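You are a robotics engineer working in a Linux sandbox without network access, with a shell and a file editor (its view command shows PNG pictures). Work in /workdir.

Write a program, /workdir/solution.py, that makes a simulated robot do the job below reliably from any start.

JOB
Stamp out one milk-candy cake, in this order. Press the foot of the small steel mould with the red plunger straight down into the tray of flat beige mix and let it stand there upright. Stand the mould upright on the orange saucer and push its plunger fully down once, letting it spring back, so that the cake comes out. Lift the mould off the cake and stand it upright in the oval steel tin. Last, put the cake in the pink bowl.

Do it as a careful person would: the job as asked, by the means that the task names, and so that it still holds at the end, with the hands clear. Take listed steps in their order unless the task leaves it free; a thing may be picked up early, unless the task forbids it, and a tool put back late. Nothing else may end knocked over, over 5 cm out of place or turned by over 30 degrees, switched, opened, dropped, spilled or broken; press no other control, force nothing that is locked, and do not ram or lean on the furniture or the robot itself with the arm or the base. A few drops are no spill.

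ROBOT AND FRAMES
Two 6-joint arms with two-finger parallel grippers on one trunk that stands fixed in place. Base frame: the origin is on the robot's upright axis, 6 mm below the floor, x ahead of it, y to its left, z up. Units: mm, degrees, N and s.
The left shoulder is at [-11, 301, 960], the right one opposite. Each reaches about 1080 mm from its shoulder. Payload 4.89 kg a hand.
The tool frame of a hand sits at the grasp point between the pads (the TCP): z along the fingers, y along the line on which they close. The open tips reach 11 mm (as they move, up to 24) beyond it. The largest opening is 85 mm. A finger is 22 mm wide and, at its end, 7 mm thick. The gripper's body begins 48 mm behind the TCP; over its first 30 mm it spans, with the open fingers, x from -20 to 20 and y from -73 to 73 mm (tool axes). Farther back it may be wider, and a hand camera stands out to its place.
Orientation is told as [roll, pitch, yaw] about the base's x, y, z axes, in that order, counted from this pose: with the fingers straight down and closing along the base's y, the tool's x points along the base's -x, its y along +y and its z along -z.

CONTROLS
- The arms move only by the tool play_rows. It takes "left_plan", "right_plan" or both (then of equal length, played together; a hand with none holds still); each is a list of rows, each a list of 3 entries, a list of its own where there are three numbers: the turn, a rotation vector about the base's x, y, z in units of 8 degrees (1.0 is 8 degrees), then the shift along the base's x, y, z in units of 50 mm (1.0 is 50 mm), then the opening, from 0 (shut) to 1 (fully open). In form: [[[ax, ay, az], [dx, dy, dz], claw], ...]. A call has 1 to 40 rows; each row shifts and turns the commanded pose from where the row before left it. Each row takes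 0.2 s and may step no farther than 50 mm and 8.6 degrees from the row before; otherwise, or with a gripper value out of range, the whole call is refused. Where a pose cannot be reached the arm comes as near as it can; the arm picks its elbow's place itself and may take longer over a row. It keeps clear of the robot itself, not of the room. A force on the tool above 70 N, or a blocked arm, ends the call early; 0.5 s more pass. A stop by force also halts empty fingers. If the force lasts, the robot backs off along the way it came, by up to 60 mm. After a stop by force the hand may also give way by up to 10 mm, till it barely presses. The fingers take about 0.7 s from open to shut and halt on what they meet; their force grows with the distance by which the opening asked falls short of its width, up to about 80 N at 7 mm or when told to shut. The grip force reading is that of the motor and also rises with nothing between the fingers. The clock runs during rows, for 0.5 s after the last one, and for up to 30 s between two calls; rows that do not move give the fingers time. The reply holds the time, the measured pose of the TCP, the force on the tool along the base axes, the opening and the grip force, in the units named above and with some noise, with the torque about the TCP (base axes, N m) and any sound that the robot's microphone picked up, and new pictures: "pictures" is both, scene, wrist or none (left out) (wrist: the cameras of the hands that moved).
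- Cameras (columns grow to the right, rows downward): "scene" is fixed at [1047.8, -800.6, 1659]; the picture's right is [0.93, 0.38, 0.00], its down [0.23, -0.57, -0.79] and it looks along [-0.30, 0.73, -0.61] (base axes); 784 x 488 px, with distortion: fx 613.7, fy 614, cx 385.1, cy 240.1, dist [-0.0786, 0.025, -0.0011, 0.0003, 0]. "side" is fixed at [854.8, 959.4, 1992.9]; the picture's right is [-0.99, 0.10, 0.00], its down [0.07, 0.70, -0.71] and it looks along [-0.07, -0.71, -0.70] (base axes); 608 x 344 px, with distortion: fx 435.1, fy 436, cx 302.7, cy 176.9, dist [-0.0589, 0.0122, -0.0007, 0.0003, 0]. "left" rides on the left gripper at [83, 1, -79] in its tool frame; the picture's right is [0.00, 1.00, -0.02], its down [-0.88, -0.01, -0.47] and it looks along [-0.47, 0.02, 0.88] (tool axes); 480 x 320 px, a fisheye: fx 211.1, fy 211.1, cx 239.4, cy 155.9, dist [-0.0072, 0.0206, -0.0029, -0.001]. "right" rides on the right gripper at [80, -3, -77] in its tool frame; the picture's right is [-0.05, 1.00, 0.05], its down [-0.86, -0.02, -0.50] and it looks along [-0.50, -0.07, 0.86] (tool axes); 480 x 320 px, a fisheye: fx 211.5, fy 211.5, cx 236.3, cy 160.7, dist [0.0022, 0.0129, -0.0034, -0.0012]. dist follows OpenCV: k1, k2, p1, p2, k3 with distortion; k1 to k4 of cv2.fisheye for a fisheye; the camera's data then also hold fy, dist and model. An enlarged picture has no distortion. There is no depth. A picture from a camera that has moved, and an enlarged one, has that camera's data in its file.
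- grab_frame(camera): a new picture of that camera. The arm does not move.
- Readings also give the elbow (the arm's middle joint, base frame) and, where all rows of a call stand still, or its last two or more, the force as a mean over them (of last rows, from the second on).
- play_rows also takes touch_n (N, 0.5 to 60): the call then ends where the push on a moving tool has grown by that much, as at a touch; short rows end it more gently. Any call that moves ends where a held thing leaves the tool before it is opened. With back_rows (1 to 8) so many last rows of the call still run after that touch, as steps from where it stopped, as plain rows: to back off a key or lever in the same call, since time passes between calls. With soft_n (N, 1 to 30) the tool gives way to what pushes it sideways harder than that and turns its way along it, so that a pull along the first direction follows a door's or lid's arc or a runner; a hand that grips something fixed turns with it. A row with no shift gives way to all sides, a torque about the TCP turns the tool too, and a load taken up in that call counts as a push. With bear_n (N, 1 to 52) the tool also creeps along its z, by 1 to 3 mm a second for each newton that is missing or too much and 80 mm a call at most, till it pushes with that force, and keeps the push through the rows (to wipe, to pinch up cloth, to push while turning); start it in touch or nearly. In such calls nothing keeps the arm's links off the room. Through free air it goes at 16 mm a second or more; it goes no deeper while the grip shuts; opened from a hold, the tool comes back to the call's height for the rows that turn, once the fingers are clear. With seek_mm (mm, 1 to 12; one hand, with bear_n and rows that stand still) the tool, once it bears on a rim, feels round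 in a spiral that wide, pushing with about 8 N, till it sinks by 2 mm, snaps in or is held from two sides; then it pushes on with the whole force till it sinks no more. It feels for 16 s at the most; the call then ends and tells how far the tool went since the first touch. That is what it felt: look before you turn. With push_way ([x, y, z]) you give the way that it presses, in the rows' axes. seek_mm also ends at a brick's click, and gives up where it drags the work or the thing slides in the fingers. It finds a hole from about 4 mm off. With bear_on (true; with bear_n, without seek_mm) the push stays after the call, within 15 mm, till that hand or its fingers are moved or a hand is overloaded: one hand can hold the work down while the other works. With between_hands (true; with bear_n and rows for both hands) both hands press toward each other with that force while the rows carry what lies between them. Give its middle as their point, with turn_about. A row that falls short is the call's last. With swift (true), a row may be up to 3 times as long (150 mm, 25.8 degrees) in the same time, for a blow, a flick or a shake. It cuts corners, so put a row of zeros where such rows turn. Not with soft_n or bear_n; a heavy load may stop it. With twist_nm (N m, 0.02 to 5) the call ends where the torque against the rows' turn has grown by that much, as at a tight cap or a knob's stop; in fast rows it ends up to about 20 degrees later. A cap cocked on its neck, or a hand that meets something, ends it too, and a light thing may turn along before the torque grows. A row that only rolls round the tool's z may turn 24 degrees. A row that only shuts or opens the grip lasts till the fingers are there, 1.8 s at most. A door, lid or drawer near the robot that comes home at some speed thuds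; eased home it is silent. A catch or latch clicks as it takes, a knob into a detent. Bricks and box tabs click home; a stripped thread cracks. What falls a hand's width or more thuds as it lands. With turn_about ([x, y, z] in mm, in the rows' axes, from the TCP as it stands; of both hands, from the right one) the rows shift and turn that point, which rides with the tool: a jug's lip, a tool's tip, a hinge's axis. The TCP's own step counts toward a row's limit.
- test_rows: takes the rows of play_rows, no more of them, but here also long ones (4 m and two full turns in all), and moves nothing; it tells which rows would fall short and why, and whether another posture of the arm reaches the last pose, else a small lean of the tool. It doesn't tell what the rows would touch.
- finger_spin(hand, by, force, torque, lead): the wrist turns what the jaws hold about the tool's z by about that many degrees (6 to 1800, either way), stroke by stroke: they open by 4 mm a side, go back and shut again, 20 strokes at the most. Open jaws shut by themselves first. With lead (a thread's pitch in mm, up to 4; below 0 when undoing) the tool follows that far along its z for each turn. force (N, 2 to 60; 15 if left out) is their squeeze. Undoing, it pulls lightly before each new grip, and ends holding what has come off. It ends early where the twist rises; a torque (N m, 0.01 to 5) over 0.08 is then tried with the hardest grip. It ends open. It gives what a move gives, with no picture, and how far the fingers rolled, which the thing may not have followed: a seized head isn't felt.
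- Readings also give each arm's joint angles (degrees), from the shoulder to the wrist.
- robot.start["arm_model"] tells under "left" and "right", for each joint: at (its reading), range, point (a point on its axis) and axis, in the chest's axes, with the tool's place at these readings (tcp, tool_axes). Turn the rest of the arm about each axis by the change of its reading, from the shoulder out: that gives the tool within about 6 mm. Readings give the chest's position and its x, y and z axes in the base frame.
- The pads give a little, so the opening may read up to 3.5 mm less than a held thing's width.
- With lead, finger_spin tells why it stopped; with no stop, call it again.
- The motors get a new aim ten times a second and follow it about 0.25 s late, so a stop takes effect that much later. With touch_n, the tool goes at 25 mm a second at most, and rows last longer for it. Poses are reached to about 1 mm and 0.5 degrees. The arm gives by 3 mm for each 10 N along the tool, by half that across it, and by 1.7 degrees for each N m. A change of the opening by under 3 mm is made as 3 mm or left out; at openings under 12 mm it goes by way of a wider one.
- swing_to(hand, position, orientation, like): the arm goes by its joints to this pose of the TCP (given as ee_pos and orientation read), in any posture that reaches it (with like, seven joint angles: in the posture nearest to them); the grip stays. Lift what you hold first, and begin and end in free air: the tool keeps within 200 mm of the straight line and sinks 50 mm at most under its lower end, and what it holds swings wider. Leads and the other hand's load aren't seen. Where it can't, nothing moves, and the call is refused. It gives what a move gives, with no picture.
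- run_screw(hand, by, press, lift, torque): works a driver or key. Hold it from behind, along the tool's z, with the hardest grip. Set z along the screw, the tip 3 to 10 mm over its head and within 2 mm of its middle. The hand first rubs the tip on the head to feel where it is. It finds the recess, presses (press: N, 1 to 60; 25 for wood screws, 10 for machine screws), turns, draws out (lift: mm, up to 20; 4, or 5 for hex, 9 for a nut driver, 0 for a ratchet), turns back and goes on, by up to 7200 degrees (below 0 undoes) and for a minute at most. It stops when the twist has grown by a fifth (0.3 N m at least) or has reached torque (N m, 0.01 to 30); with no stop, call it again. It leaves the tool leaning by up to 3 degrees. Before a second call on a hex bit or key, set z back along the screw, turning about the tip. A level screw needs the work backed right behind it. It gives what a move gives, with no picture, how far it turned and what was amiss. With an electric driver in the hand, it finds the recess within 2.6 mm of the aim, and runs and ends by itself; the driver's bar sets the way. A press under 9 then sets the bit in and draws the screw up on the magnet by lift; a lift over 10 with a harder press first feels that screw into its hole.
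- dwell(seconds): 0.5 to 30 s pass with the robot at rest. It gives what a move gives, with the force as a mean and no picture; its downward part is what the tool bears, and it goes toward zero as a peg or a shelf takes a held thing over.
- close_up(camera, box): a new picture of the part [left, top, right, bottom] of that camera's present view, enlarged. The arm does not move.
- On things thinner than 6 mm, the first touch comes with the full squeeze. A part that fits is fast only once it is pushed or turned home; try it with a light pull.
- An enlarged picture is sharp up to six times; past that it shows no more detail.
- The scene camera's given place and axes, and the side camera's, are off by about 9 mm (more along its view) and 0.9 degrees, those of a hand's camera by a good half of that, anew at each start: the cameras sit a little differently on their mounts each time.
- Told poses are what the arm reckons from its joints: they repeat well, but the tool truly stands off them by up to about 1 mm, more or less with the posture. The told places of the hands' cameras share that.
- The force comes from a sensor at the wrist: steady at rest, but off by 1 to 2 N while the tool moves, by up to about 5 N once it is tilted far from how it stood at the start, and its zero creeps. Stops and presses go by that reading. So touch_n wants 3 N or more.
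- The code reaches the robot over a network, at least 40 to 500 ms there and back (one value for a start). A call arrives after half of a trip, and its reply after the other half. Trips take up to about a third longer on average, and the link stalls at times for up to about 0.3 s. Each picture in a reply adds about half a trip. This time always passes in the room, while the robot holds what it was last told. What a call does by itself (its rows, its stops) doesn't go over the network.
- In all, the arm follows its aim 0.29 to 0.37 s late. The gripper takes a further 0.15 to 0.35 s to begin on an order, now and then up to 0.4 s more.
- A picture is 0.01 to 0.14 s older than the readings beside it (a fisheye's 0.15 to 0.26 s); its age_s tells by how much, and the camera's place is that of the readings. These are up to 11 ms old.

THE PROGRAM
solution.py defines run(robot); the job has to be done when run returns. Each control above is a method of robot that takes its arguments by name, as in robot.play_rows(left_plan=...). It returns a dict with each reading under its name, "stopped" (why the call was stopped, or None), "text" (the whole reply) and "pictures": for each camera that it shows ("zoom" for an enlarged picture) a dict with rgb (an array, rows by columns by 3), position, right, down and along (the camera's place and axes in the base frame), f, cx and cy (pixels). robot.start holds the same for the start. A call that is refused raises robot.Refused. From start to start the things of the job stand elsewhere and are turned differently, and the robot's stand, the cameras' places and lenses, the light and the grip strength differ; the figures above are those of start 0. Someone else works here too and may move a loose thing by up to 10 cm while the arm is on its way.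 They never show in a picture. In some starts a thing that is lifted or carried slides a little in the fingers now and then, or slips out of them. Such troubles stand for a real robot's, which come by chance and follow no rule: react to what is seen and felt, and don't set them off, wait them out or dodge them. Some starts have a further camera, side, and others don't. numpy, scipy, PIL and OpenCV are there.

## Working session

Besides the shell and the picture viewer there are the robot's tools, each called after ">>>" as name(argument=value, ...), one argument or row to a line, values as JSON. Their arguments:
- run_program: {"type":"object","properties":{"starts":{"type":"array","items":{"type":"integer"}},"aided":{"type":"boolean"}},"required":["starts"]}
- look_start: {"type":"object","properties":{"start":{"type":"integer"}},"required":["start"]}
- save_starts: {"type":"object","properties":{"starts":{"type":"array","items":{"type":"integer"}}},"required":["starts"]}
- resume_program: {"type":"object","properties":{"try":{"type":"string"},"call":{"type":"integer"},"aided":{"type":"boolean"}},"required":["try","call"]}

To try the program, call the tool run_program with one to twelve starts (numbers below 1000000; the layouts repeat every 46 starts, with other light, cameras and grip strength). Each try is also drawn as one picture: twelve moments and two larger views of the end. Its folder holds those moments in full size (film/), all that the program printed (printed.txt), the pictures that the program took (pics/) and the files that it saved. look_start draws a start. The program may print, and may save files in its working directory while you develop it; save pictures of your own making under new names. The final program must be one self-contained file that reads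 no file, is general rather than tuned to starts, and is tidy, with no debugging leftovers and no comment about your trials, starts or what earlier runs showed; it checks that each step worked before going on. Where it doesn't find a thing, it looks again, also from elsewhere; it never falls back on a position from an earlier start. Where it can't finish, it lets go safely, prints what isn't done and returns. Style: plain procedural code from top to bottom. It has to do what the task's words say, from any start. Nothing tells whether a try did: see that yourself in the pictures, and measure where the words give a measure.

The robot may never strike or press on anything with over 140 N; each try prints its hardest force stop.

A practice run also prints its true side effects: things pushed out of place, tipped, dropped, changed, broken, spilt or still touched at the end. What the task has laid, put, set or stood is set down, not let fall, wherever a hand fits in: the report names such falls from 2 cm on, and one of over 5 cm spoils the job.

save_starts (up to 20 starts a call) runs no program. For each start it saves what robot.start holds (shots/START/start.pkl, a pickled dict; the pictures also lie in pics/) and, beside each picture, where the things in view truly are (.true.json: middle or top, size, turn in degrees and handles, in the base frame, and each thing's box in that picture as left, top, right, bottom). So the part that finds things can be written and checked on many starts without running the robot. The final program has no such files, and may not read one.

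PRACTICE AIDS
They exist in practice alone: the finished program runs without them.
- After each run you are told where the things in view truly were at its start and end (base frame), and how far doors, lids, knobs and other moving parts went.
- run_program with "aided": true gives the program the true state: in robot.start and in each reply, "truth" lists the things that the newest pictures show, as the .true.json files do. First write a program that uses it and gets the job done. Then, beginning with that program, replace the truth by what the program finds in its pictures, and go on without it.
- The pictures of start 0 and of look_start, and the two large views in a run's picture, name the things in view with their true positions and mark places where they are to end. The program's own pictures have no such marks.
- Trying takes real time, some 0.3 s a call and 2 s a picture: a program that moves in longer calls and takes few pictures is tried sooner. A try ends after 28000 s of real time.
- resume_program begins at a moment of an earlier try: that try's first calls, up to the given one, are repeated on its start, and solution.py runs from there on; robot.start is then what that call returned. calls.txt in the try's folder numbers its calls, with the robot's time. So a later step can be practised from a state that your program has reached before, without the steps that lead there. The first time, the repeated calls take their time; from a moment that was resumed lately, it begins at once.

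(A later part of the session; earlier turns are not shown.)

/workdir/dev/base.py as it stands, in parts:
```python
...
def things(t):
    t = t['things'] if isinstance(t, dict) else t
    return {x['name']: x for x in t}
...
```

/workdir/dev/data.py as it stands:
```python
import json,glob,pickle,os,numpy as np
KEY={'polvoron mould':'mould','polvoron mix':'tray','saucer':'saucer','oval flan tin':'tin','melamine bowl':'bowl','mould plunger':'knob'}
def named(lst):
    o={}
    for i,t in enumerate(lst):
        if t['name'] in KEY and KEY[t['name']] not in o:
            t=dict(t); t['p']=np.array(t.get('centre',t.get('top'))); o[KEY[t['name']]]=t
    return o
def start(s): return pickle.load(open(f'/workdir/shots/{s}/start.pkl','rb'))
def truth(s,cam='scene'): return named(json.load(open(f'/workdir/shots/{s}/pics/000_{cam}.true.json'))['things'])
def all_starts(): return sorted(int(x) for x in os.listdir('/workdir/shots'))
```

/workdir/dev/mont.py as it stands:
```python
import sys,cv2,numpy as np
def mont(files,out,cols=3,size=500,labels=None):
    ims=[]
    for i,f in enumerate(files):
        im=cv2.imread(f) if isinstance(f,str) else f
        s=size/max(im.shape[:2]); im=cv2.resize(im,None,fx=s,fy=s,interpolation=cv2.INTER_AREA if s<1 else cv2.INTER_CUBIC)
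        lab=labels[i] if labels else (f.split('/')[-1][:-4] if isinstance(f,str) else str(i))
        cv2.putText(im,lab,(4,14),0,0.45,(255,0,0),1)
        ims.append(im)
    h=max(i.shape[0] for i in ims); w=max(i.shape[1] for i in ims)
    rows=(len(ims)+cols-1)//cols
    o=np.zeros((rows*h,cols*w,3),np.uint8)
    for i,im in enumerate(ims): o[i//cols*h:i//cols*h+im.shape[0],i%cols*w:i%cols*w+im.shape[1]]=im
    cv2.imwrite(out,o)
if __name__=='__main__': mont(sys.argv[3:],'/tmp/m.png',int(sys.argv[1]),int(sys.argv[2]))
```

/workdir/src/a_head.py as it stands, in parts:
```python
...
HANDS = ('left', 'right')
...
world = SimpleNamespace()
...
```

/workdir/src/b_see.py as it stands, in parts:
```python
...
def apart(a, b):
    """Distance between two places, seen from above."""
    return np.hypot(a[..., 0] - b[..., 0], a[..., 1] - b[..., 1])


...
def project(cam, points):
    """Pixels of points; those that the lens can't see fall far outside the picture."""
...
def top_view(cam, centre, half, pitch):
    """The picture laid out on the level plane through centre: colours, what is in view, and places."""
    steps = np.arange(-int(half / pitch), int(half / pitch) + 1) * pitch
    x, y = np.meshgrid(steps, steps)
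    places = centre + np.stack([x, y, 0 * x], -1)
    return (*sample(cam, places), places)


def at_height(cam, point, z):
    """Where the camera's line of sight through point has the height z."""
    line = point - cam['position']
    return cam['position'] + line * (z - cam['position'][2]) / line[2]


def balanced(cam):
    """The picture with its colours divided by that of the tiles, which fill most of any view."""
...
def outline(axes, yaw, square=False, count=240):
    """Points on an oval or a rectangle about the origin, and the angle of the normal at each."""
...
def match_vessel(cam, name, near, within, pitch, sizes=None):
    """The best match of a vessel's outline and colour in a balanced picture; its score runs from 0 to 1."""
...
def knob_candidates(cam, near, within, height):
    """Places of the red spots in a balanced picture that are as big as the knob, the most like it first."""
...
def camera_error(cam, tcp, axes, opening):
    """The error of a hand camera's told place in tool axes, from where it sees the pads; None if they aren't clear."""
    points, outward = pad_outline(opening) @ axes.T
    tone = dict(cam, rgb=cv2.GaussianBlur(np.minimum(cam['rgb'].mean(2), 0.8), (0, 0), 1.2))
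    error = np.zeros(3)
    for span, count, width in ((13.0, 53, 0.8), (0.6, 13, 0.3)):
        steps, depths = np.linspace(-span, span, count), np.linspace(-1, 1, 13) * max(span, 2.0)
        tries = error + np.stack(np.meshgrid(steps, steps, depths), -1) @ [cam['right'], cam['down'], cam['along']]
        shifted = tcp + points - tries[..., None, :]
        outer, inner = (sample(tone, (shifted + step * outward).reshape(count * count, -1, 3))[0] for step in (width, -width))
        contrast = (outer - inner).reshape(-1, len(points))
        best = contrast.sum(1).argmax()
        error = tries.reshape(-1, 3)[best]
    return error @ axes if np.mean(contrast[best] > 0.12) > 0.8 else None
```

```bash
cd /workdir && sed -i 's/return error @ axes if np.mean(contrast\[best\] > 0.12) > 0.8 else None/return error @ axes if np.median(contrast[best]) > 0.15 else None/' src/b_see.py && cat dev/e4.py && cut -c1-220 runs/006_start24/printed.txt | head -40 && cut -c1-220 runs/007_start24/printed.txt | awk '{print $1,$2,$(NF-4),$(NF-3),$(NF-2),$(NF-1),$NF}' | head -60 | paste - - - 
python3 - <<'E'
import sys; sys.path.insert(0,'/workdir/dev')
from data import *
np.set_printoptions(suppress=True,linewidth=220,precision=0)
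print(start(0).keys()); print(start(0)['arm_model']['left'])
for s in all_starts():
    d=start(s); T=truth(s)
    B={'l':np.array([60,420]),'r':np.array([60,-420])}
    print(s,np.array(d['left_ee_pos']),np.array(d['right_ee_pos']),int(np.abs(d['left_orientation']+d['right_orientation']).max()),int(T['mould']['foot_top_z'][0]),' '.join(f"{n[:3]} {np.hypot(*(T[n]['p'][:2]-B['l'])):.0f}/{np.hypot(*(T[n]['p'][:2]-B['r'])):.0f}" for n in('mould','tray','saucer','tin','bowl')),'side' in d['pictures'])
E
```

```text
def g2(robot, h, ws):
    r = note(robot.play_rows(**{h + '_plan': [[[0, 0, 0], [0, 0, 0], w / 85] for w in ws]})); S[h] = ws[-1] / 85
    print(ws, r['time'], r[h + '_gripper_width'], r[h + '_gripper_force'], r['stopped'])
    return r
def run(robot):
    note(robot.start)
    h = 'left'; S[h] = 0.6
    note(robot.dwell(seconds=0.5))
    c = np.array([728, 438.3, 816.])
    R = frame(-69, 0)
    move(robot, h, c + [0, 0, 90], R)
    move(robot, h, c + [0, 0, 26], R, touch_n=5)
    for w in (29.6, 29.4, 29.2, 29.0, 28.9, 28.8, 28.7, 28.6, 28.5, 28.3, 28.0, 27.5, 29, 29, 28.8, 28.8):
        r = g2(robot, h, [w + 4, w, w, w])
    move(robot, h, c + [0, 0, 60], R)
    move(robot, h, c + [0, -100, 80], R)
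    move(robot, h, c + [0, 0, 70], frame(-69, 30))
    note(robot.dwell(seconds=10)); show(h, 'dwell')
    robot.close_up(camera=h, box=[160, 100, 320, 260])
    move(robot, h, c + [0, 0, 40], R)
    move(robot, h, c + [0, 0, 26], R, touch_n=5)
    g2(robot, h, [40, 0, 0, 0])
    move(robot, h, c + [0, 0, 56], R)
    grip(robot, h, 50)
    move(robot, h, c + [0, 0, 70], R)
    robot.close_up(camera=h, box=[180, 80, 300, 200])
move t 119.8 [728.0, 438.6, 905.9] [0.0, -0.1, -69.1] F [-0.5, -0.2, -0.4] T [0.02, -0.06, -0.01] w 51.2 gf 0.2 None
move t 123.4 [727.8, 438.1, 842.7] [0.0, -0.1, -69.2] F [-0.2, 0.1, -0.2] T [-0.03, -0.01, 0.0] w 51.2 gf 0.0 None
grip 36.0 t 125.1 [727.7, 438.1, 842.7] [0.0, -0.1, -69.2] F [-0.1, -0.1, -0.1] T [0.01, -0.01, 0.01] w 36.3 gf 0.0 None
grip 31.0 t 127.2 [727.7, 438.1, 842.7] [0.0, -0.1, -69.2] F [-0.2, 0.0, 0.0] T [0.0, -0.02, 0.02] w 31.3 gf 0.1 None
    dwell t 129.2 [727.7, 438.1, 842.7] [0.0, -0.1, -69.2] F [0.0, 0.1, 0.0] T [-0.03, 0.01, 0.01] w 31.3 gf 0.1 None
grip 36.0 t 130.9 [727.7, 438.1, 842.7] [0.0, -0.1, -69.2] F [-0.1, 0.1, 0.1] T [-0.03, 0.0, 0.02] w 36.3 gf 0.0 None
grip 30.0 t 133.0 [727.7, 438.1, 842.7] [0.0, -0.1, -69.2] F [-0.1, -0.1, 0.1] T [0.0, -0.01, 0.01] w 30.4 gf 0.1 None
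    dwell t 135.0 [727.7, 438.1, 842.7] [0.0, -0.1, -69.2] F [-0.5, 0.3, -0.1] T [-0.04, -0.06, 0.01] w 30.4 gf 0.1 None
grip 36.0 t 136.7 [727.7, 438.1, 842.7] [0.0, -0.1, -69.2] F [0.1, 0.1, 0.1] T [-0.02, 0.03, 0.02] w 36.3 gf 0.1 None
grip 29.0 t 138.8 [727.7, 438.1, 842.7] [0.0, -0.1, -69.2] F [-0.2, 0.2, 0.0] T [-0.03, -0.01, 0.01] w 30.0 gf 2.4 None
    dwell t 140.8 [727.7, 438.1, 842.7] [0.0, -0.1, -69.2] F [-0.1, 0.2, -0.1] T [-0.04, -0.01, 0.02] w 30.0 gf 1.9 None
grip 36.0 t 142.5 [727.7, 438.1, 842.7] [0.0, -0.1, -69.2] F [-0.2, 0.0, 0.0] T [-0.01, -0.02, 0.01] w 35.7 gf 0.2 None
grip 28.5 t 145.1 [727.8, 438.1, 842.8] [0.0, -0.1, -69.2] F [-0.1, 0.1, -0.1] T [-0.02, -0.01, 0.01] w 38.4 gf 0.0 stopped in row 3 (left hand): the held thing left the tool; the commanded pose is now the measured one
    dwell t 147.0 [727.7, 438.1, 842.8] [0.0, -0.1, -69.2] F [-0.1, 0.0, 0.0] T [-0.02, -0.01, 0.01] w 38.4 gf 0.0 None
grip 36.0 t 148.7 [727.7, 438.1, 842.9] [0.0, -0.1, -69.2] F [-0.3, -0.1, -0.1] T [0.0, -0.04, 0.01] w 35.9 gf 0.0 None
grip 28.0 t 150.8 [727.7, 438.1, 842.9] [0.0, -0.1, -69.2] F [-0.3, 0.1, 0.0] T [-0.02, -0.04, 0.01] w 30.0 gf 16.3 None
    dwell t 152.8 [727.7, 438.1, 842.9] [0.0, -0.1, -69.2] F [-0.2, 0.2, -0.3] T [-0.04, -0.02, 0.01] w 30.0 gf 16.8 None
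time: 150.8
left_ee_pos: [727.7, 438.1, 842.9]
left_orientation: [0.0, -0.1, -69.2]
left_force: [-0.3, 0.1, 0.0]
left_mean force: [-0.27, 0.11, -0.07]
left_torque: [-0.02, -0.04, 0.01]
left_gripper_width: 30.0
left_gripper_force: 16.3
left_joint angles: [-13.2, 33.7, 0.0, 92.0, 125.7, 89.9, -82.4]
left_elbow: [291.3, 467.1, 1314.0]
right_ee_pos: [399.6, -450.0, 1161.2]
right_orientation: [0.0, 0.1, -0.1]
right_force: [0.6, -0.4, -0.2]
right_mean force: [0.53, -0.23, -0.17]
right_torque: [0.07, 0.08, 0.0]
right_gripper_width: 85.3
right_gripper_force: 0.0
right_joint angles: [-28.2, -24.2, 0.0, 106.0, 81.8, 90.0, -28.1]
right_elbow: [-90.1, -332.0, 1347.9]
left joints allow a turn about the tool's z of: [90.0, -250.0]
chest position: [-0.1, -0.1, 960.0]
chest axes: [[1.0, 0.0, 0.0], [0.0, 1.0, 0.0], [0.0, 0.0, 1.0]]
move t 154.1 [727.6, 438.2, 866.1] [0.0, -0.1, -69.2] F [-0.4, 0.0, -0.5] T [0.0, -0.05, -0.03] w 30.0 gf 16.7 None
move t w 51.2 gf 0.2 None	move t w 51.2 gf 0.0 None	[33.6, 29.6, 29.6] 125.7 30.4 3.1 None
[33.4, 29.4, 29.4] 128.3 30.4 3.1 None	[33.2, 29.2, 29.2] 130.8 30.4 4.5 None	[33.0, 29.0, 29.0] 133.4 30.4 4.8 None
[32.9, 28.9, 28.9] 136.0 30.4 4.1 None	[32.8, 28.8, 28.8] 138.7 30.4 46.8 None	[32.7, 28.7, 28.7] 140.6 30.4 3.7 None
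[32.6, 28.6, is now the measured one	[32.5, 28.5, 28.5] 143.9 30.4 16.3 None	[32.3, 28.3, 28.3] 146.5 30.4 17.9 None
[32.0, 28.0, 28.0] 148.4 30.4 16.5 None	[31.5, 27.5, 27.5] 150.3 30.4 19.4 None	[33, 29, 29] 152.7 30.4 3.5 None
[33, 29, 29] 155.2 30.4 4.1 None	[32.8, 28.8, 28.8] 157.8 30.4 4.9 None	[32.8, 28.8, 28.8] 160.4 30.4 4.2 None
move t w 30.4 gf 4.7 None	move t w 30.4 gf 4.2 None	move t w 30.4 gf 4.7 None
dwell t w 30.4 gf 4.9 None	move t w 30.4 gf 4.5 None	move t w 30.4 gf 4.5 None
[40, 0, 0] 183.6 30.4 49.9 None	move t w 30.4 gf 49.9 None	grip 50.0 w 50.4 gf 0.0 None
move t w 50.4 gf 0.0 None		
dict_keys(['stopped', 'text', 'time', 'left_ee_pos', 'left_orientation', 'left_force', 'left_torque', 'left_gripper_width', 'left_gripper_force', 'left_joint angles', 'left_elbow', 'right_ee_pos', 'right_orientation', 'right_force', 'right_torque', 'right_gripper_width', 'right_gripper_force', 'right_joint angles', 'right_elbow', 'chest position', 'chest axes', 'pictures', 'arm_model'])
{'at': [30.88, -2.65, 0.0, 75.09, 72.39, 90.04, 30.77], 'range': [[-170.0, 170.0], [-95.0, 112.0], [0.0, 0.0], [2.0, 164.0], [-66.0, 273.0], [-170.0, 170.0], [-175.0, 175.0]], 'point': [[60.0, 420.0, 0.0], [-10.8, 301.6, 0.0], [-10.8, 301.6, 0.0], [39.6, 424.1, 424.5], [360.3, 232.3, 542.8], [295.1, 123.3, 542.8], [380.9, 72.1, 442.7]], 'axis': [[0.0, 0.0, -1.0], [0.5132, 0.8583, 0.0], [0.0, 0.0, 0.0], [0.5132, 0.8583, 0.0], [-0.5132, -0.8583, 0.0], [0.8583, -0.5132, -0.0009], [0.0004, -0.001, 1.0]], 'slides': [False, False, False, False, False, False, False], 'tcp': [380.9, 72.2, 300.7], 'tool_axes': [[-1.0, 0.0018, 0.0004], [0.0018, 1.0, 0.001], [-0.0004, 0.001, -1.0]]}
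0 [ 381.   72. 1260.] [ 469. -308. 1230.] 0 928 mou 1061/845 tra 970/878 sau 798/1037 tin 1025/704 bow 1128/1034 True
1 [ 510.  234. 1206.] [ 504. -245. 1136.] 0 819 mou 767/621 tra 756/880 sau 721/1100 tin 1006/617 bow 909/972 True
2 [ 434.  192. 1272.] [ 430. -200. 1260.] 0 945 mou 770/720 tra 863/864 sau 732/1139 tin 982/760 bow 1023/1020 True
3 [ 325.  212. 1310.] [ 367. -125. 1270.] 0 928 mou 827/808 tra 722/929 sau 816/1273 tin 939/700 bow 894/1022 True
4 [ 436.  186. 1235.] [ 515. -222. 1218.] 0 917 mou 883/837 tra 739/889 sau 615/1061 tin 1081/752 bow 900/1021 True
5 [ 484.  404. 1256.] [ 415. -520. 1192.] 0 918 mou 969/987 tra 578/945 sau 439/1010 tin 980/1095 bow 896/1301 True
6 [ 383.   61. 1264.] [ 446. -340. 1277.] 0 921 mou 1209/869 tra 884/783 sau 784/1039 tin 1080/707 bow 1108/998 True
7 [ 521.  206. 1147.] [ 478. -292. 1229.] 0 842 mou 849/616 tra 699/830 sau 607/906 tin 1005/678 bow 931/1001 True
8 [ 387.  -32. 1243.] [ 346. -442. 1315.] 0 930 mou 1441/651 tra 1214/598 sau 977/696 tin 1310/514 bow 1416/784 True
9 [ 614.  244. 1128.] [ 513. -226. 1182.] 0 805 mou 945/881 tra 676/892 sau 558/960 tin 1013/732 bow 893/1064 True
10 [ 449.  153. 1226.] [ 352. -162. 1295.] 0 922 mou 877/796 tra 820/865 sau 696/944 tin 985/687 bow 1026/1034 True
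11 [ 501.  512. 1215.] [ 474.   17. 1162.] 0 850 mou 769/925 tra 648/1033 sau 422/959 tin 964/1004 bow 802/1238 True
12 [ 499.  255. 1241.] [ 555. -265. 1165.] 0 851 mou 920/841 tra 796/893 sau 621/1014 tin 862/701 bow 954/1032 True
13 [ 350.  168. 1307.] [ 390. -583. 1251.] 0 940 mou 953/808 tra 857/1090 sau 627/1002 tin 919/954 bow 1036/1227 True
14 [ 439.  178. 1218.] [ 628. -316. 1138.] 0 837 mou 802/647 tra 750/846 sau 581/919 tin 1079/712 bow 900/980 True
15 [ 463.  523. 1249.] [ 388.  -14. 1189.] 0 858 mou 687/883 tra 621/993 sau 746/1368 tin 871/869 bow 926/1223 True
16 [ 470.  -63. 1132.] [ 394. -572. 1213.] 0 831 mou 1553/1033 tra 1245/840 sau 967/545 tin 1492/1038 bow 1269/973 True
17 [ 376.   94. 1290.] [ 500. -254. 1222.] 0 914 mou 943/686 tra 839/833 sau 798/1087 tin 1233/755 bow 1030/993 True
18 [ 520.  208. 1119.] [ 574. -174. 1091.] 0 805 mou 948/832 tra 734/904 sau 602/1061 tin 933/652 bow 919/1046 True
19 [ 363.  428. 1262.] [ 386.   39. 1248.] 0 949 mou 760/1171 tra 500/1200 sau 541/1371 tin 815/1085 bow 686/1359 True
20 [ 350.  167. 1281.] [ 357. -152. 1320.] 0 939 mou 925/820 tra 817/876 sau 810/1169 tin 1073/756 bow 989/1017 True
21 [ 381.  -74. 1171.] [ 398. -492. 1107.] 0 813 mou 1548/762 tra 1396/636 sau 1094/347 tin 1736/936 bow 1448/744 True
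22 [ 473.  607. 1176.] [ 474.  -21. 1142.] 0 849 mou 1002/1149 tra 693/1129 sau 463/1147 tin 798/1038 bow 815/1288 True
23 [ 556.  -76. 1096.] [ 401. -452. 1120.] 0 809 mou 1584/768 tra 1387/582 sau 1061/380 tin 1873/1044 bow 1562/833 True
24 [ 512.  229. 1104.] [ 534. -172. 1104.] 0 811 mou 849/659 tra 675/787 sau 667/1087 tin 968/673 bow 815/886 True
25 [ 361.  141. 1322.] [ 497. -258. 1229.] 0 928 mou 973/819 tra 884/908 sau 763/1108 tin 1068/735 bow 1051/1031 True
26 [ 459.  122. 1213.] [ 408. -242. 1291.] 0 902 mou 835/690 tra 785/771 sau 691/1001 tin 1058/705 bow 1048/1152 True
27 [ 384.   57. 1244.] [ 427. -364. 1262.] 0 946 mou 1005/630 tra 998/884 sau 729/864 tin 1248/717 bow 1179/1046 True
28 [ 460.  115. 1226.] [ 424. -210. 1279.] 0 949 mou 1038/609 tra 809/859 sau 684/1052 tin 1119/802 bow 975/988 True
29 [ 374.  102. 1255.] [ 476. -295. 1249.] 0 918 mou 1057/608 tra 860/837 sau 721/989 tin 924/690 bow 1048/1001 True
30 [ 514.  225. 1200.] [ 525. -196. 1184.] 0 814 mou 1002/892 tra 783/937 sau 713/1021 tin 1039/707 bow 938/1046 True
31 [ 280.  383. 1302.] [ 388.    2. 1213.] 0 936 mou 761/1089 tra 570/1206 sau 452/1263 tin 580/972 bow 756/1356 True
32 [ 500.  254. 1237.] [ 369. -117. 1257.] 0 918 mou 838/750 tra 872/994 sau 732/1065 tin 1057/778 bow 1048/1128 True
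33 [ 476.  295. 1116.] [ 519. -211. 1138.] 0 811 mou 974/788 tra 731/917 sau 606/985 tin 824/811 bow 945/1079 True
```

```bash
cd /workdir && cat > dev/t4.py <<'E'
import sys,time; sys.path.insert(0,'/workdir/dev')
from data import *
exec(open('/workdir/src/a_head.py').read()+open('/workdir/src/b_see.py').read())
def detail(cam, centre, half, pitch):
    image, seen, _ = top_view(cam, centre, half, pitch)
    tone = np.log(image.mean(2) + 0.3)
    clear = cv2.erode((seen & (image.max(2) > 0.25)).astype(np.uint8), np.ones((7, 7)))
    return np.clip(cv2.GaussianBlur(tone, (0, 0), 1.0) - cv2.GaussianBlur(tone, (0, 0), 3.0), -0.03, 0.03) * clear
for s in all_starts():
    t0=time.time(); d=start(s); T=truth(s); A,B=[balanced(d['pictures'][c]) for c in HANDS]
    zs=np.arange(740,1040,3.0)
    sc=np.array([np.sum(detail(A,np.array([750,0,z]),600,4.0)*detail(B,np.array([750,0,z]),600,4.0)) for z in zs])
    i=sc.argmax(); z0=T['mould']['foot_top_z'][0]
    print(s,f'{zs[i]-z0:.0f} {sc[i]:.2f} rival {sc[np.abs(zs-zs[i])>30].max():.2f} {time.time()-t0:.1f}s',end=' | ')
E
python3 dev/t4.py
```

```text
0 1 3.14 rival 2.88 2.8s | 1 -1 3.92 rival 1.85 2.6s | 2 -205 4.51 rival 4.27 2.5s | 3 -2 4.33 rival 3.57 2.7s | 4 -177 0.78 rival 0.75 2.7s | 5 -151 2.18 rival 1.85 2.9s | 6 -91 2.98 rival 2.98 2.6s | 7 0 4.88 rival 2.14 3.0s | 8 2 3.06 rival 2.42 2.8s | 9 16 5.05 rival 2.66 3.5s | 10 -5 4.40 rival 4.01 3.0s | 11 -14 3.02 rival 2.30 3.4s | 12 3 3.46 rival 2.43 3.0s | 13 1 3.31 rival 1.74 3.4s | 14 17 2.33 rival 1.84 3.1s | 15 -4 3.48 rival 2.26 3.2s | 16 8 4.97 rival 2.38 2.8s | 17 18 2.80 rival 2.68 3.1s | 18 7 6.39 rival 2.61 2.8s | 19 16 2.06 rival 1.69 3.1s | 20 -49 4.48 rival 4.16 2.8s | 21 -1 3.16 rival 1.66 2.8s | 22 -4 2.48 rival 1.65 2.8s | 23 3 2.12 rival 1.81 3.1s | 24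 7 4.13 rival 2.29 2.9s | 25 13 2.44 rival 2.43 3.0s | 26 12 3.54 rival 3.08 2.7s | 27 -137 3.23 rival 2.69 3.1s | 28 -8 3.87 rival 2.78 2.8s | 29 -106 2.99 rival 2.92 3.1s | 30 7 4.99 rival 4.87 2.9s | 31 2 2.00 rival 1.57 3.3s | 32 -37 3.61 rival 3.52 2.9s | 33 -8 2.40 rival 1.59 3.3s | 
```

```bash
cd /workdir && cat > dev/t1.py <<'E'
import sys,time; sys.path.insert(0,'/workdir/dev')
from data import *
exec(open('/workdir/src/a_head.py').read()+open('/workdir/src/b_see.py').read())
camn=sys.argv[1]
world.base={'left':np.array([60,420,960.]),'right':np.array([60,-420,960.])}
for s in (map(int,sys.argv[2:]) if sys.argv[2:] else all_starts()):
    t0=time.time(); world.things={}
    d=start(s); T=truth(s); cam=balanced(d['pictures'][camn])
    world.counter=880.; world.scale=880/927
    mid=np.array([750,0,880.])
    b=match_vessel(cam,'bowl',mid,1100,3.0,list(np.arange(0.76,1.3,0.02)))
    drop=cam['position'][2]-b.place[2]; ratio=b.size*world.scale/drop
    world.scale=ratio*cam['position'][2]/(1+ratio*(927+59)); world.counter=927*world.scale
    b.place=at_height(cam,b.place,world.counter+59*world.scale); world.things['bowl']=b
    o=f"{s:2d} dz {world.counter-T['mould']['foot_top_z'][0]:4.0f} bowl {b.score:.2f} {apart(b.place,T['bowl']['p']):3.0f}"
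    F=world.things
    for n,near,w in (('tray',b.place,500),('saucer',b.place,700),('tin',None,700)):
        f=F[n]=match_vessel(cam,n,F['tray'].place if near is None else near,w,3.0)
        c2=dict(cam,rgb=cam['rgb'].copy()); u=project(cam,f.place+outline((110,110),0)[0]).astype(np.int32); cv2.fillPoly(c2['rgb'],[u],(1,1,1))
        g=match_vessel(c2,n,F['tray'].place if near is None else near,w,3.0)
        o+=f" | {n} {f.score:.2f} ({g.score:.2f}) {apart(f.place,T[n]['p']):3.0f}"
    ks=knob_candidates(cam,F['tray'].place,650,109.5*world.scale)
    o+=' | knob '+' '.join(f"{apart(p,T['knob']['p']):.0f}" for p in ks[:3])
    print(o,f'{time.time()-t0:.0f}s',flush=True)
E
(python3 dev/t1.py side > /tmp/side.txt &) ; python3 dev/t1.py scene; sleep 5; cat /tmp/side.txt
```

```text
 0 dz   15 bowl 0.73  34 | tray 0.81 (0.50)  37 | saucer 0.84 (0.49)  63 | tin 0.73 (0.42)  28 | knob 29 17s
 1 dz   -8 bowl 0.79   3 | tray 0.90 (0.37)   4 | saucer 0.90 (0.26)   6 | tin 0.69 (0.45)  12 | knob 11 17s
 2 dz    2 bowl 0.78  25 | tray 0.88 (0.57)  24 | saucer 0.84 (0.38)  35 | tin 0.78 (0.41)  22 | knob 20 16s
 3 dz   -5 bowl 0.69  14 | tray 0.83 (0.52)  17 | saucer 0.90 (0.42)  21 | tin 0.80 (0.55)  14 | knob 17 16s
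 4 dz   13 bowl 0.87  39 | tray 0.87 (0.57)  37 | saucer 0.87 (0.47)  39 | tin 0.80 (0.54)  42 | knob 38 17s
 5 dz   -2 bowl 0.78  15 | tray 0.86 (0.60)  20 | saucer 0.90 (0.45)  26 | tin 0.72 (0.40)   8 | knob 8 18s
 6 dz    5 bowl 0.76  17 | tray 0.85 (0.53)  13 | saucer 0.84 (0.45)  20 | tin 0.81 (0.51)  15 | knob 16 18s
 7 dz   -0 bowl 0.80   6 | tray 0.87 (0.57)  10 | saucer 0.90 (0.29)  15 | tin 0.76 (0.43)  16 | knob 18 17s
 8 dz    2 bowl 0.82  22 | tray 0.89 (0.42)  27 | saucer 0.87 (0.37)  12 | tin 0.71 (0.40)  38 | knob 41 17s
 9 dz   -7 bowl 0.65   7 | tray 0.78 (0.50)  11 | saucer 0.86 (0.51)   5 | tin 0.66 (0.45)   2 | knob 3 920 17s
10 dz    5 bowl 0.72  13 | tray 0.76 (0.54)   6 | saucer 0.92 (0.46)  14 | tin 0.71 (0.51)   5 | knob 10 16s
11 dz   -4 bowl 0.75  27 | tray 0.87 (0.54)  22 | saucer 0.90 (0.43)  20 | tin 0.79 (0.61)  21 | knob 18 15s
12 dz  -19 bowl 0.81  12 | tray 0.87 (0.59)  13 | saucer 0.92 (0.39)  16 | tin 0.76 (0.56)  13 | knob 16 16s
13 dz  -16 bowl 0.76   5 | tray 0.89 (0.51)   8 | saucer 0.88 (0.53)   6 | tin 0.71 (0.60)   5 | knob 6 17s
14 dz   -4 bowl 0.88   2 | tray 0.90 (0.23)   4 | saucer 0.90 (0.18)   5 | tin 0.69 (0.49)   8 | knob 10 16s
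15 dz    7 bowl 0.77  10 | tray 0.88 (0.61)  10 | saucer 0.88 (0.45)  10 | tin 0.77 (0.59)  10 | knob 8 17s
16 dz   -5 bowl 0.88  17 | tray 0.87 (0.58)  13 | saucer 0.90 (0.57)   6 | tin 0.66 (0.44)  18 | knob 20 17s
17 dz    1 bowl 0.89  19 | tray 0.86 (0.52)  15 | saucer 0.91 (0.48)  14 | tin 0.79 (0.53)  25 | knob 18 18s
18 dz   -9 bowl 0.71   8 | tray 0.87 (0.58)  11 | saucer 0.86 (0.49)   9 | tin 0.79 (0.57)  13 | knob 5 945 19s
19 dz  -10 bowl 0.73  13 | tray 0.85 (0.56)  13 | saucer 0.83 (0.47)  15 | tin 0.90 (0.49)  12 | knob 9 18s
20 dz    6 bowl 0.76  17 | tray 0.89 (0.53)  13 | saucer 0.88 (0.40)  23 | tin 0.81 (0.55)  11 | knob 14 17s
21 dz   -9 bowl 0.78  35 | tray 0.85 (0.64)  29 | saucer 0.92 (0.55)  35 | tin 0.71 (0.56)  26 | knob 31 17s
22 dz   14 bowl 0.68  20 | tray 0.87 (0.57)  13 | saucer 0.89 (0.48)  26 | tin 0.71 (0.56)   7 | knob 7 17s
23 dz   12 bowl 0.84  58 | tray 0.83 (0.53)  39 | saucer 0.84 (0.41)  45 | tin 0.72 (0.50)  39 | knob 41 16s
24 dz    3 bowl 0.69  14 | tray 0.85 (0.50)  15 | saucer 0.91 (0.49)  17 | tin 0.74 (0.63)  13 | knob 8 995 15s
25 dz   -4 bowl 0.82  14 | tray 0.87 (0.60)  19 | saucer 0.90 (0.49)  20 | tin 0.78 (0.43)  20 | knob 13 15s
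26 dz   10 bowl 0.80  12 | tray 0.79 (0.53)   9 | saucer 0.89 (0.48)  21 | tin 0.85 (0.45)  12 | knob 13 15s
27 dz    2 bowl 0.85  16 | tray 0.85 (0.63)  16 | saucer 0.93 (0.44)   6 | tin 0.81 (0.51)  24 | knob 16 15s
28 dz  -25 bowl 0.85   6 | tray 0.88 (0.57)   7 | saucer 0.90 (0.52)   6 | tin 0.76 (0.55)   7 | knob 5 15s
29 dz    2 bowl 0.75  14 | tray 0.88 (0.64)  15 | saucer 0.87 (0.51)  17 | tin 0.76 (0.56)  12 | knob 8 15s
30 dz   12 bowl 0.77  14 | tray 0.87 (0.58)  12 | saucer 0.91 (0.51)  19 | tin 0.82 (0.56)  11 | knob 13 14s
31 dz   -5 bowl 0.85   5 | tray 0.84 (0.60)   9 | saucer 0.91 (0.51)   4 | tin 0.70 (0.49)   9 | knob 7 14s
32 dz    1 bowl 0.72   7 | tray 0.85 (0.63)   8 | saucer 0.88 (0.49)  13 | tin 0.74 (0.62)   8 | knob 9 15s
33 dz   -7 bowl 0.78   4 | tray 0.90 (0.64)   6 | saucer 0.88 (0.48)  10 | tin 0.76 (0.61)   8 | knob 7 15s
 0 dz  -12 bowl 0.82   7 | tray 0.88 (0.52)   5 | saucer 0.86 (0.51)   3 | tin 0.82 (0.43)   7 | knob 6 18s
 1 dz   -5 bowl 0.67   4 | tray 0.85 (0.49)   1 | saucer 0.69 (0.42)  17 | tin 0.72 (0.46)   6 | knob 6 17s
 2 dz    2 bowl 0.71   4 | tray 0.86 (0.49)   6 | saucer 0.85 (0.45)   3 | tin 0.69 (0.48)   9 | knob 6 16s
 3 dz  -10 bowl 0.74   9 | tray 0.89 (0.51)   6 | saucer 0.91 (0.48)   3 | tin 0.67 (0.46)  17 | knob 19 17s
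 4 dz   45 bowl 0.69  42 | tray 0.75 (0.54)  31 | saucer 0.81 (0.43)  42 | tin 0.86 (0.54)  13 | knob 24 875 17s
 5 dz    7 bowl 0.75  15 | tray 0.84 (0.47)  13 | saucer 0.83 (0.37)  15 | tin 0.69 (0.42)  10 | knob 10 968 18s
 6 dz  -14 bowl 0.71   4 | tray 0.86 (0.54)   3 | saucer 0.86 (0.47)   1 | tin 0.77 (0.44)   6 | knob 8 18s
 7 dz   -9 bowl 0.67   5 | tray 0.81 (0.43)   2 | saucer 0.85 (0.39)   8 | tin 0.74 (0.61)   5 | knob 7 17s
 8 dz   -1 bowl 0.77   2 | tray 0.85 (0.48)   4 | saucer 0.87 (0.41)   6 | tin 0.83 (0.51)   6 | knob 7 18s
 9 dz   10 bowl 0.75   7 | tray 0.85 (0.56)   8 | saucer 0.86 (0.22)   3 | tin 0.61 (0.41)  10 | knob 8 17s
10 dz  -16 bowl 0.70   6 | tray 0.84 (0.63)   2 | saucer 0.85 (0.27)   1 | tin 0.70 (0.45)   6 | knob 9 15s
11 dz   -8 bowl 0.72   8 | tray 0.89 (0.48)   5 | saucer 0.84 (0.43)   8 | tin 0.76 (0.49)   2 | knob 4 15s
12 dz   -2 bowl 0.74  11 | tray 0.89 (0.55)  10 | saucer 0.87 (0.46)  20 | tin 0.79 (0.48)  12 | knob 12 16s
13 dz    0 bowl 0.87   6 | tray 0.85 (0.59)   6 | saucer 0.88 (0.52)   2 | tin 0.78 (0.51)   7 | knob 8 17s
14 dz   -8 bowl 0.69   4 | tray 0.87 (0.56)   2 | saucer 0.85 (0.43)   5 | tin 0.74 (0.51)   9 | knob 0 16s
15 dz   -3 bowl 0.83   4 | tray 0.87 (0.60)   7 | saucer 0.92 (0.49)   5 | tin 0.70 (0.42)   7 | knob 9 15s
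16 dz    5 bowl 0.60  12 | tray 0.82 (0.50)   8 | saucer 0.82 (0.39)   8 | tin 0.71 (0.52)   8 | knob 8 16s
17 dz   10 bowl 0.77  12 | tray 0.88 (0.57)  13 | saucer 0.87 (0.45)  16 | tin 0.92 (0.56)   6 | knob 8 905 17s
18 dz    1 bowl 0.86  12 | tray 0.87 (0.61)   9 | saucer 0.88 (0.46)  10 | tin 0.73 (0.49)  14 | knob 14 18s
19 dz  -12 bowl 0.81  12 | tray 0.84 (0.58)   9 | saucer 0.85 (0.47)   9 | tin 0.72 (0.47)  15 | knob 14 18s
20 dz   -8 bowl 0.78   2 | tray 0.86 (0.54)  10 | saucer 0.85 (0.51)   3 | tin 0.75 (0.53)   7 | knob 5 17s
21 dz   -8 bowl 0.64  15 | tray 0.84 (0.54)  14 | saucer 0.89 (0.50)  13 | tin 0.86 (0.51)  12 | knob 13 17s
22 dz  -19 bowl 0.63  14 | tray 0.86 (0.62)   9 | saucer 0.81 (0.46)  11 | tin 0.69 (0.47)  14 | knob 11 15s
23 dz   -6 bowl 0.80  14 | tray 0.82 (0.54)  18 | saucer 0.81 (0.45)  19 | tin 0.93 (0.47)  15 | knob 14 16s
24 dz   -8 bowl 0.75   6 | tray 0.88 (0.63)   6 | saucer 0.87 (0.50)   4 | tin 0.59 (0.51)  11 | knob 9 16s
25 dz   -3 bowl 0.67  10 | tray 0.89 (0.58)   9 | saucer 0.83 (0.43)  14 | tin 0.80 (0.61)   7 | knob 9 831 15s
26 dz   -6 bowl 0.79   9 | tray 0.85 (0.63)  13 | saucer 0.89 (0.48)   9 | tin 0.65 (0.42)   9 | knob 6 15s
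27 dz   -5 bowl 0.67  18 | tray 0.86 (0.54)  17 | saucer 0.88 (0.43)  18 | tin 0.84 (0.61)  16 | knob 16 15s
28 dz   -9 bowl 0.68  15 | tray 0.87 (0.58)  18 | saucer 0.89 (0.51)  25 | tin 0.83 (0.61)   8 | knob 9 15s
29 dz   -4 bowl 0.75   9 | tray 0.84 (0.64)   9 | saucer 0.88 (0.53)   1 | tin 0.77 (0.51)  15 | knob 22 16s
30 dz   -6 bowl 0.80   1 | tray 0.89 (0.53)   3 | saucer 0.87 (0.43)   3 | tin 0.83 (0.43)   5 | knob 4 14s
31 dz   21 bowl 0.80  18 | tray 0.81 (0.53)  16 | saucer 0.90 (0.42)  12 | tin 0.78 (0.55)  10 | knob 8 14s
32 dz    1 bowl 0.70  11 | tray 0.88 (0.57)   8 | saucer 0.89 (0.42)  15 | tin 0.84 (0.48)   8 | knob 9 867 15s
33 dz    5 bowl 0.82   7 | tray 0.81 (0.63)   4 | saucer 0.87 (0.45)   2 | tin 0.73 (0.58)   4 | knob 6 14s
```

```bash
cd /workdir && python3 - <<'E'
import sys; sys.path.insert(0,'/workdir/dev')
from data import *
from mont import mont
exec(open('/workdir/src/a_head.py').read()+open('/workdir/src/b_see.py').read())
ims=[]
for s in (1,7,14,24,9,18):
    d=start(s); T=truth(s); k=T['bowl']['size'][2]/59; z0=T['bowl']['foot_top_z'][0]; p=T['bowl']['p'].copy(); p[2]=z0
    world.base={'left':np.array([60,420,960.]),'right':np.array([60,-420,960.])}; world.things={}; world.counter=z0; world.scale=k
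    cam=d['pictures']['scene']; b=match_vessel(balanced(cam),'bowl',p,60,1.0); p[:2]=b.place[:2]
    u=project(cam,p+[0,0,30]).astype(int); im=cv2.resize(cam['rgb'][u[1]-45:u[1]+45,u[0]-45:u[0]+45,::-1],None,fx=6,fy=6,interpolation=cv2.INTER_CUBIC)
    for r,h in ((69,59),(62,35),(48,14),(33,0)):
        for q in (project(cam,p+[0,0,h*k]+outline((r*k,r*k),0,count=40)[0])-u+45.5)*6: cv2.circle(im,tuple(q.astype(int)),1,(0,255,0),-1)
    ims.append(im)
mont(ims,'/tmp/m.png',3,480)
E
ls runs/003_start0/pics | head -50 | tr '\n' ' '; cat runs/003_start0/calls.txt | cut -c1-150 | head -30
```

```text
000_left.json 000_left.png 000_right.json 000_right.png 000_scene.json 000_scene.png 000_side.json 000_side.png 001_zoom.json 001_zoom.png 005_zoom.json 005_zoom.png 006_zoom.json 006_zoom.png 008_zoom.json 008_zoom.png 009_zoom.json 009_zoom.png 010_right.json 010_right.png 010_scene.json 010_scene.png 011_zoom.json 011_zoom.png 012_zoom.json 012_zoom.png 013_zoom.json 013_zoom.png 1 0.1 s close_up
2 2.1 s play_rows
3 5.3 s play_rows
4 5.4 s close_up
5 5.5 s close_up
6 8.2 s play_rows
7 8.3 s close_up
8 8.4 s close_up
9 10.8 s play_rows
10 11.0 s close_up
11 11.2 s close_up
12 11.3 s close_up
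13 11.4 s test_rows
```

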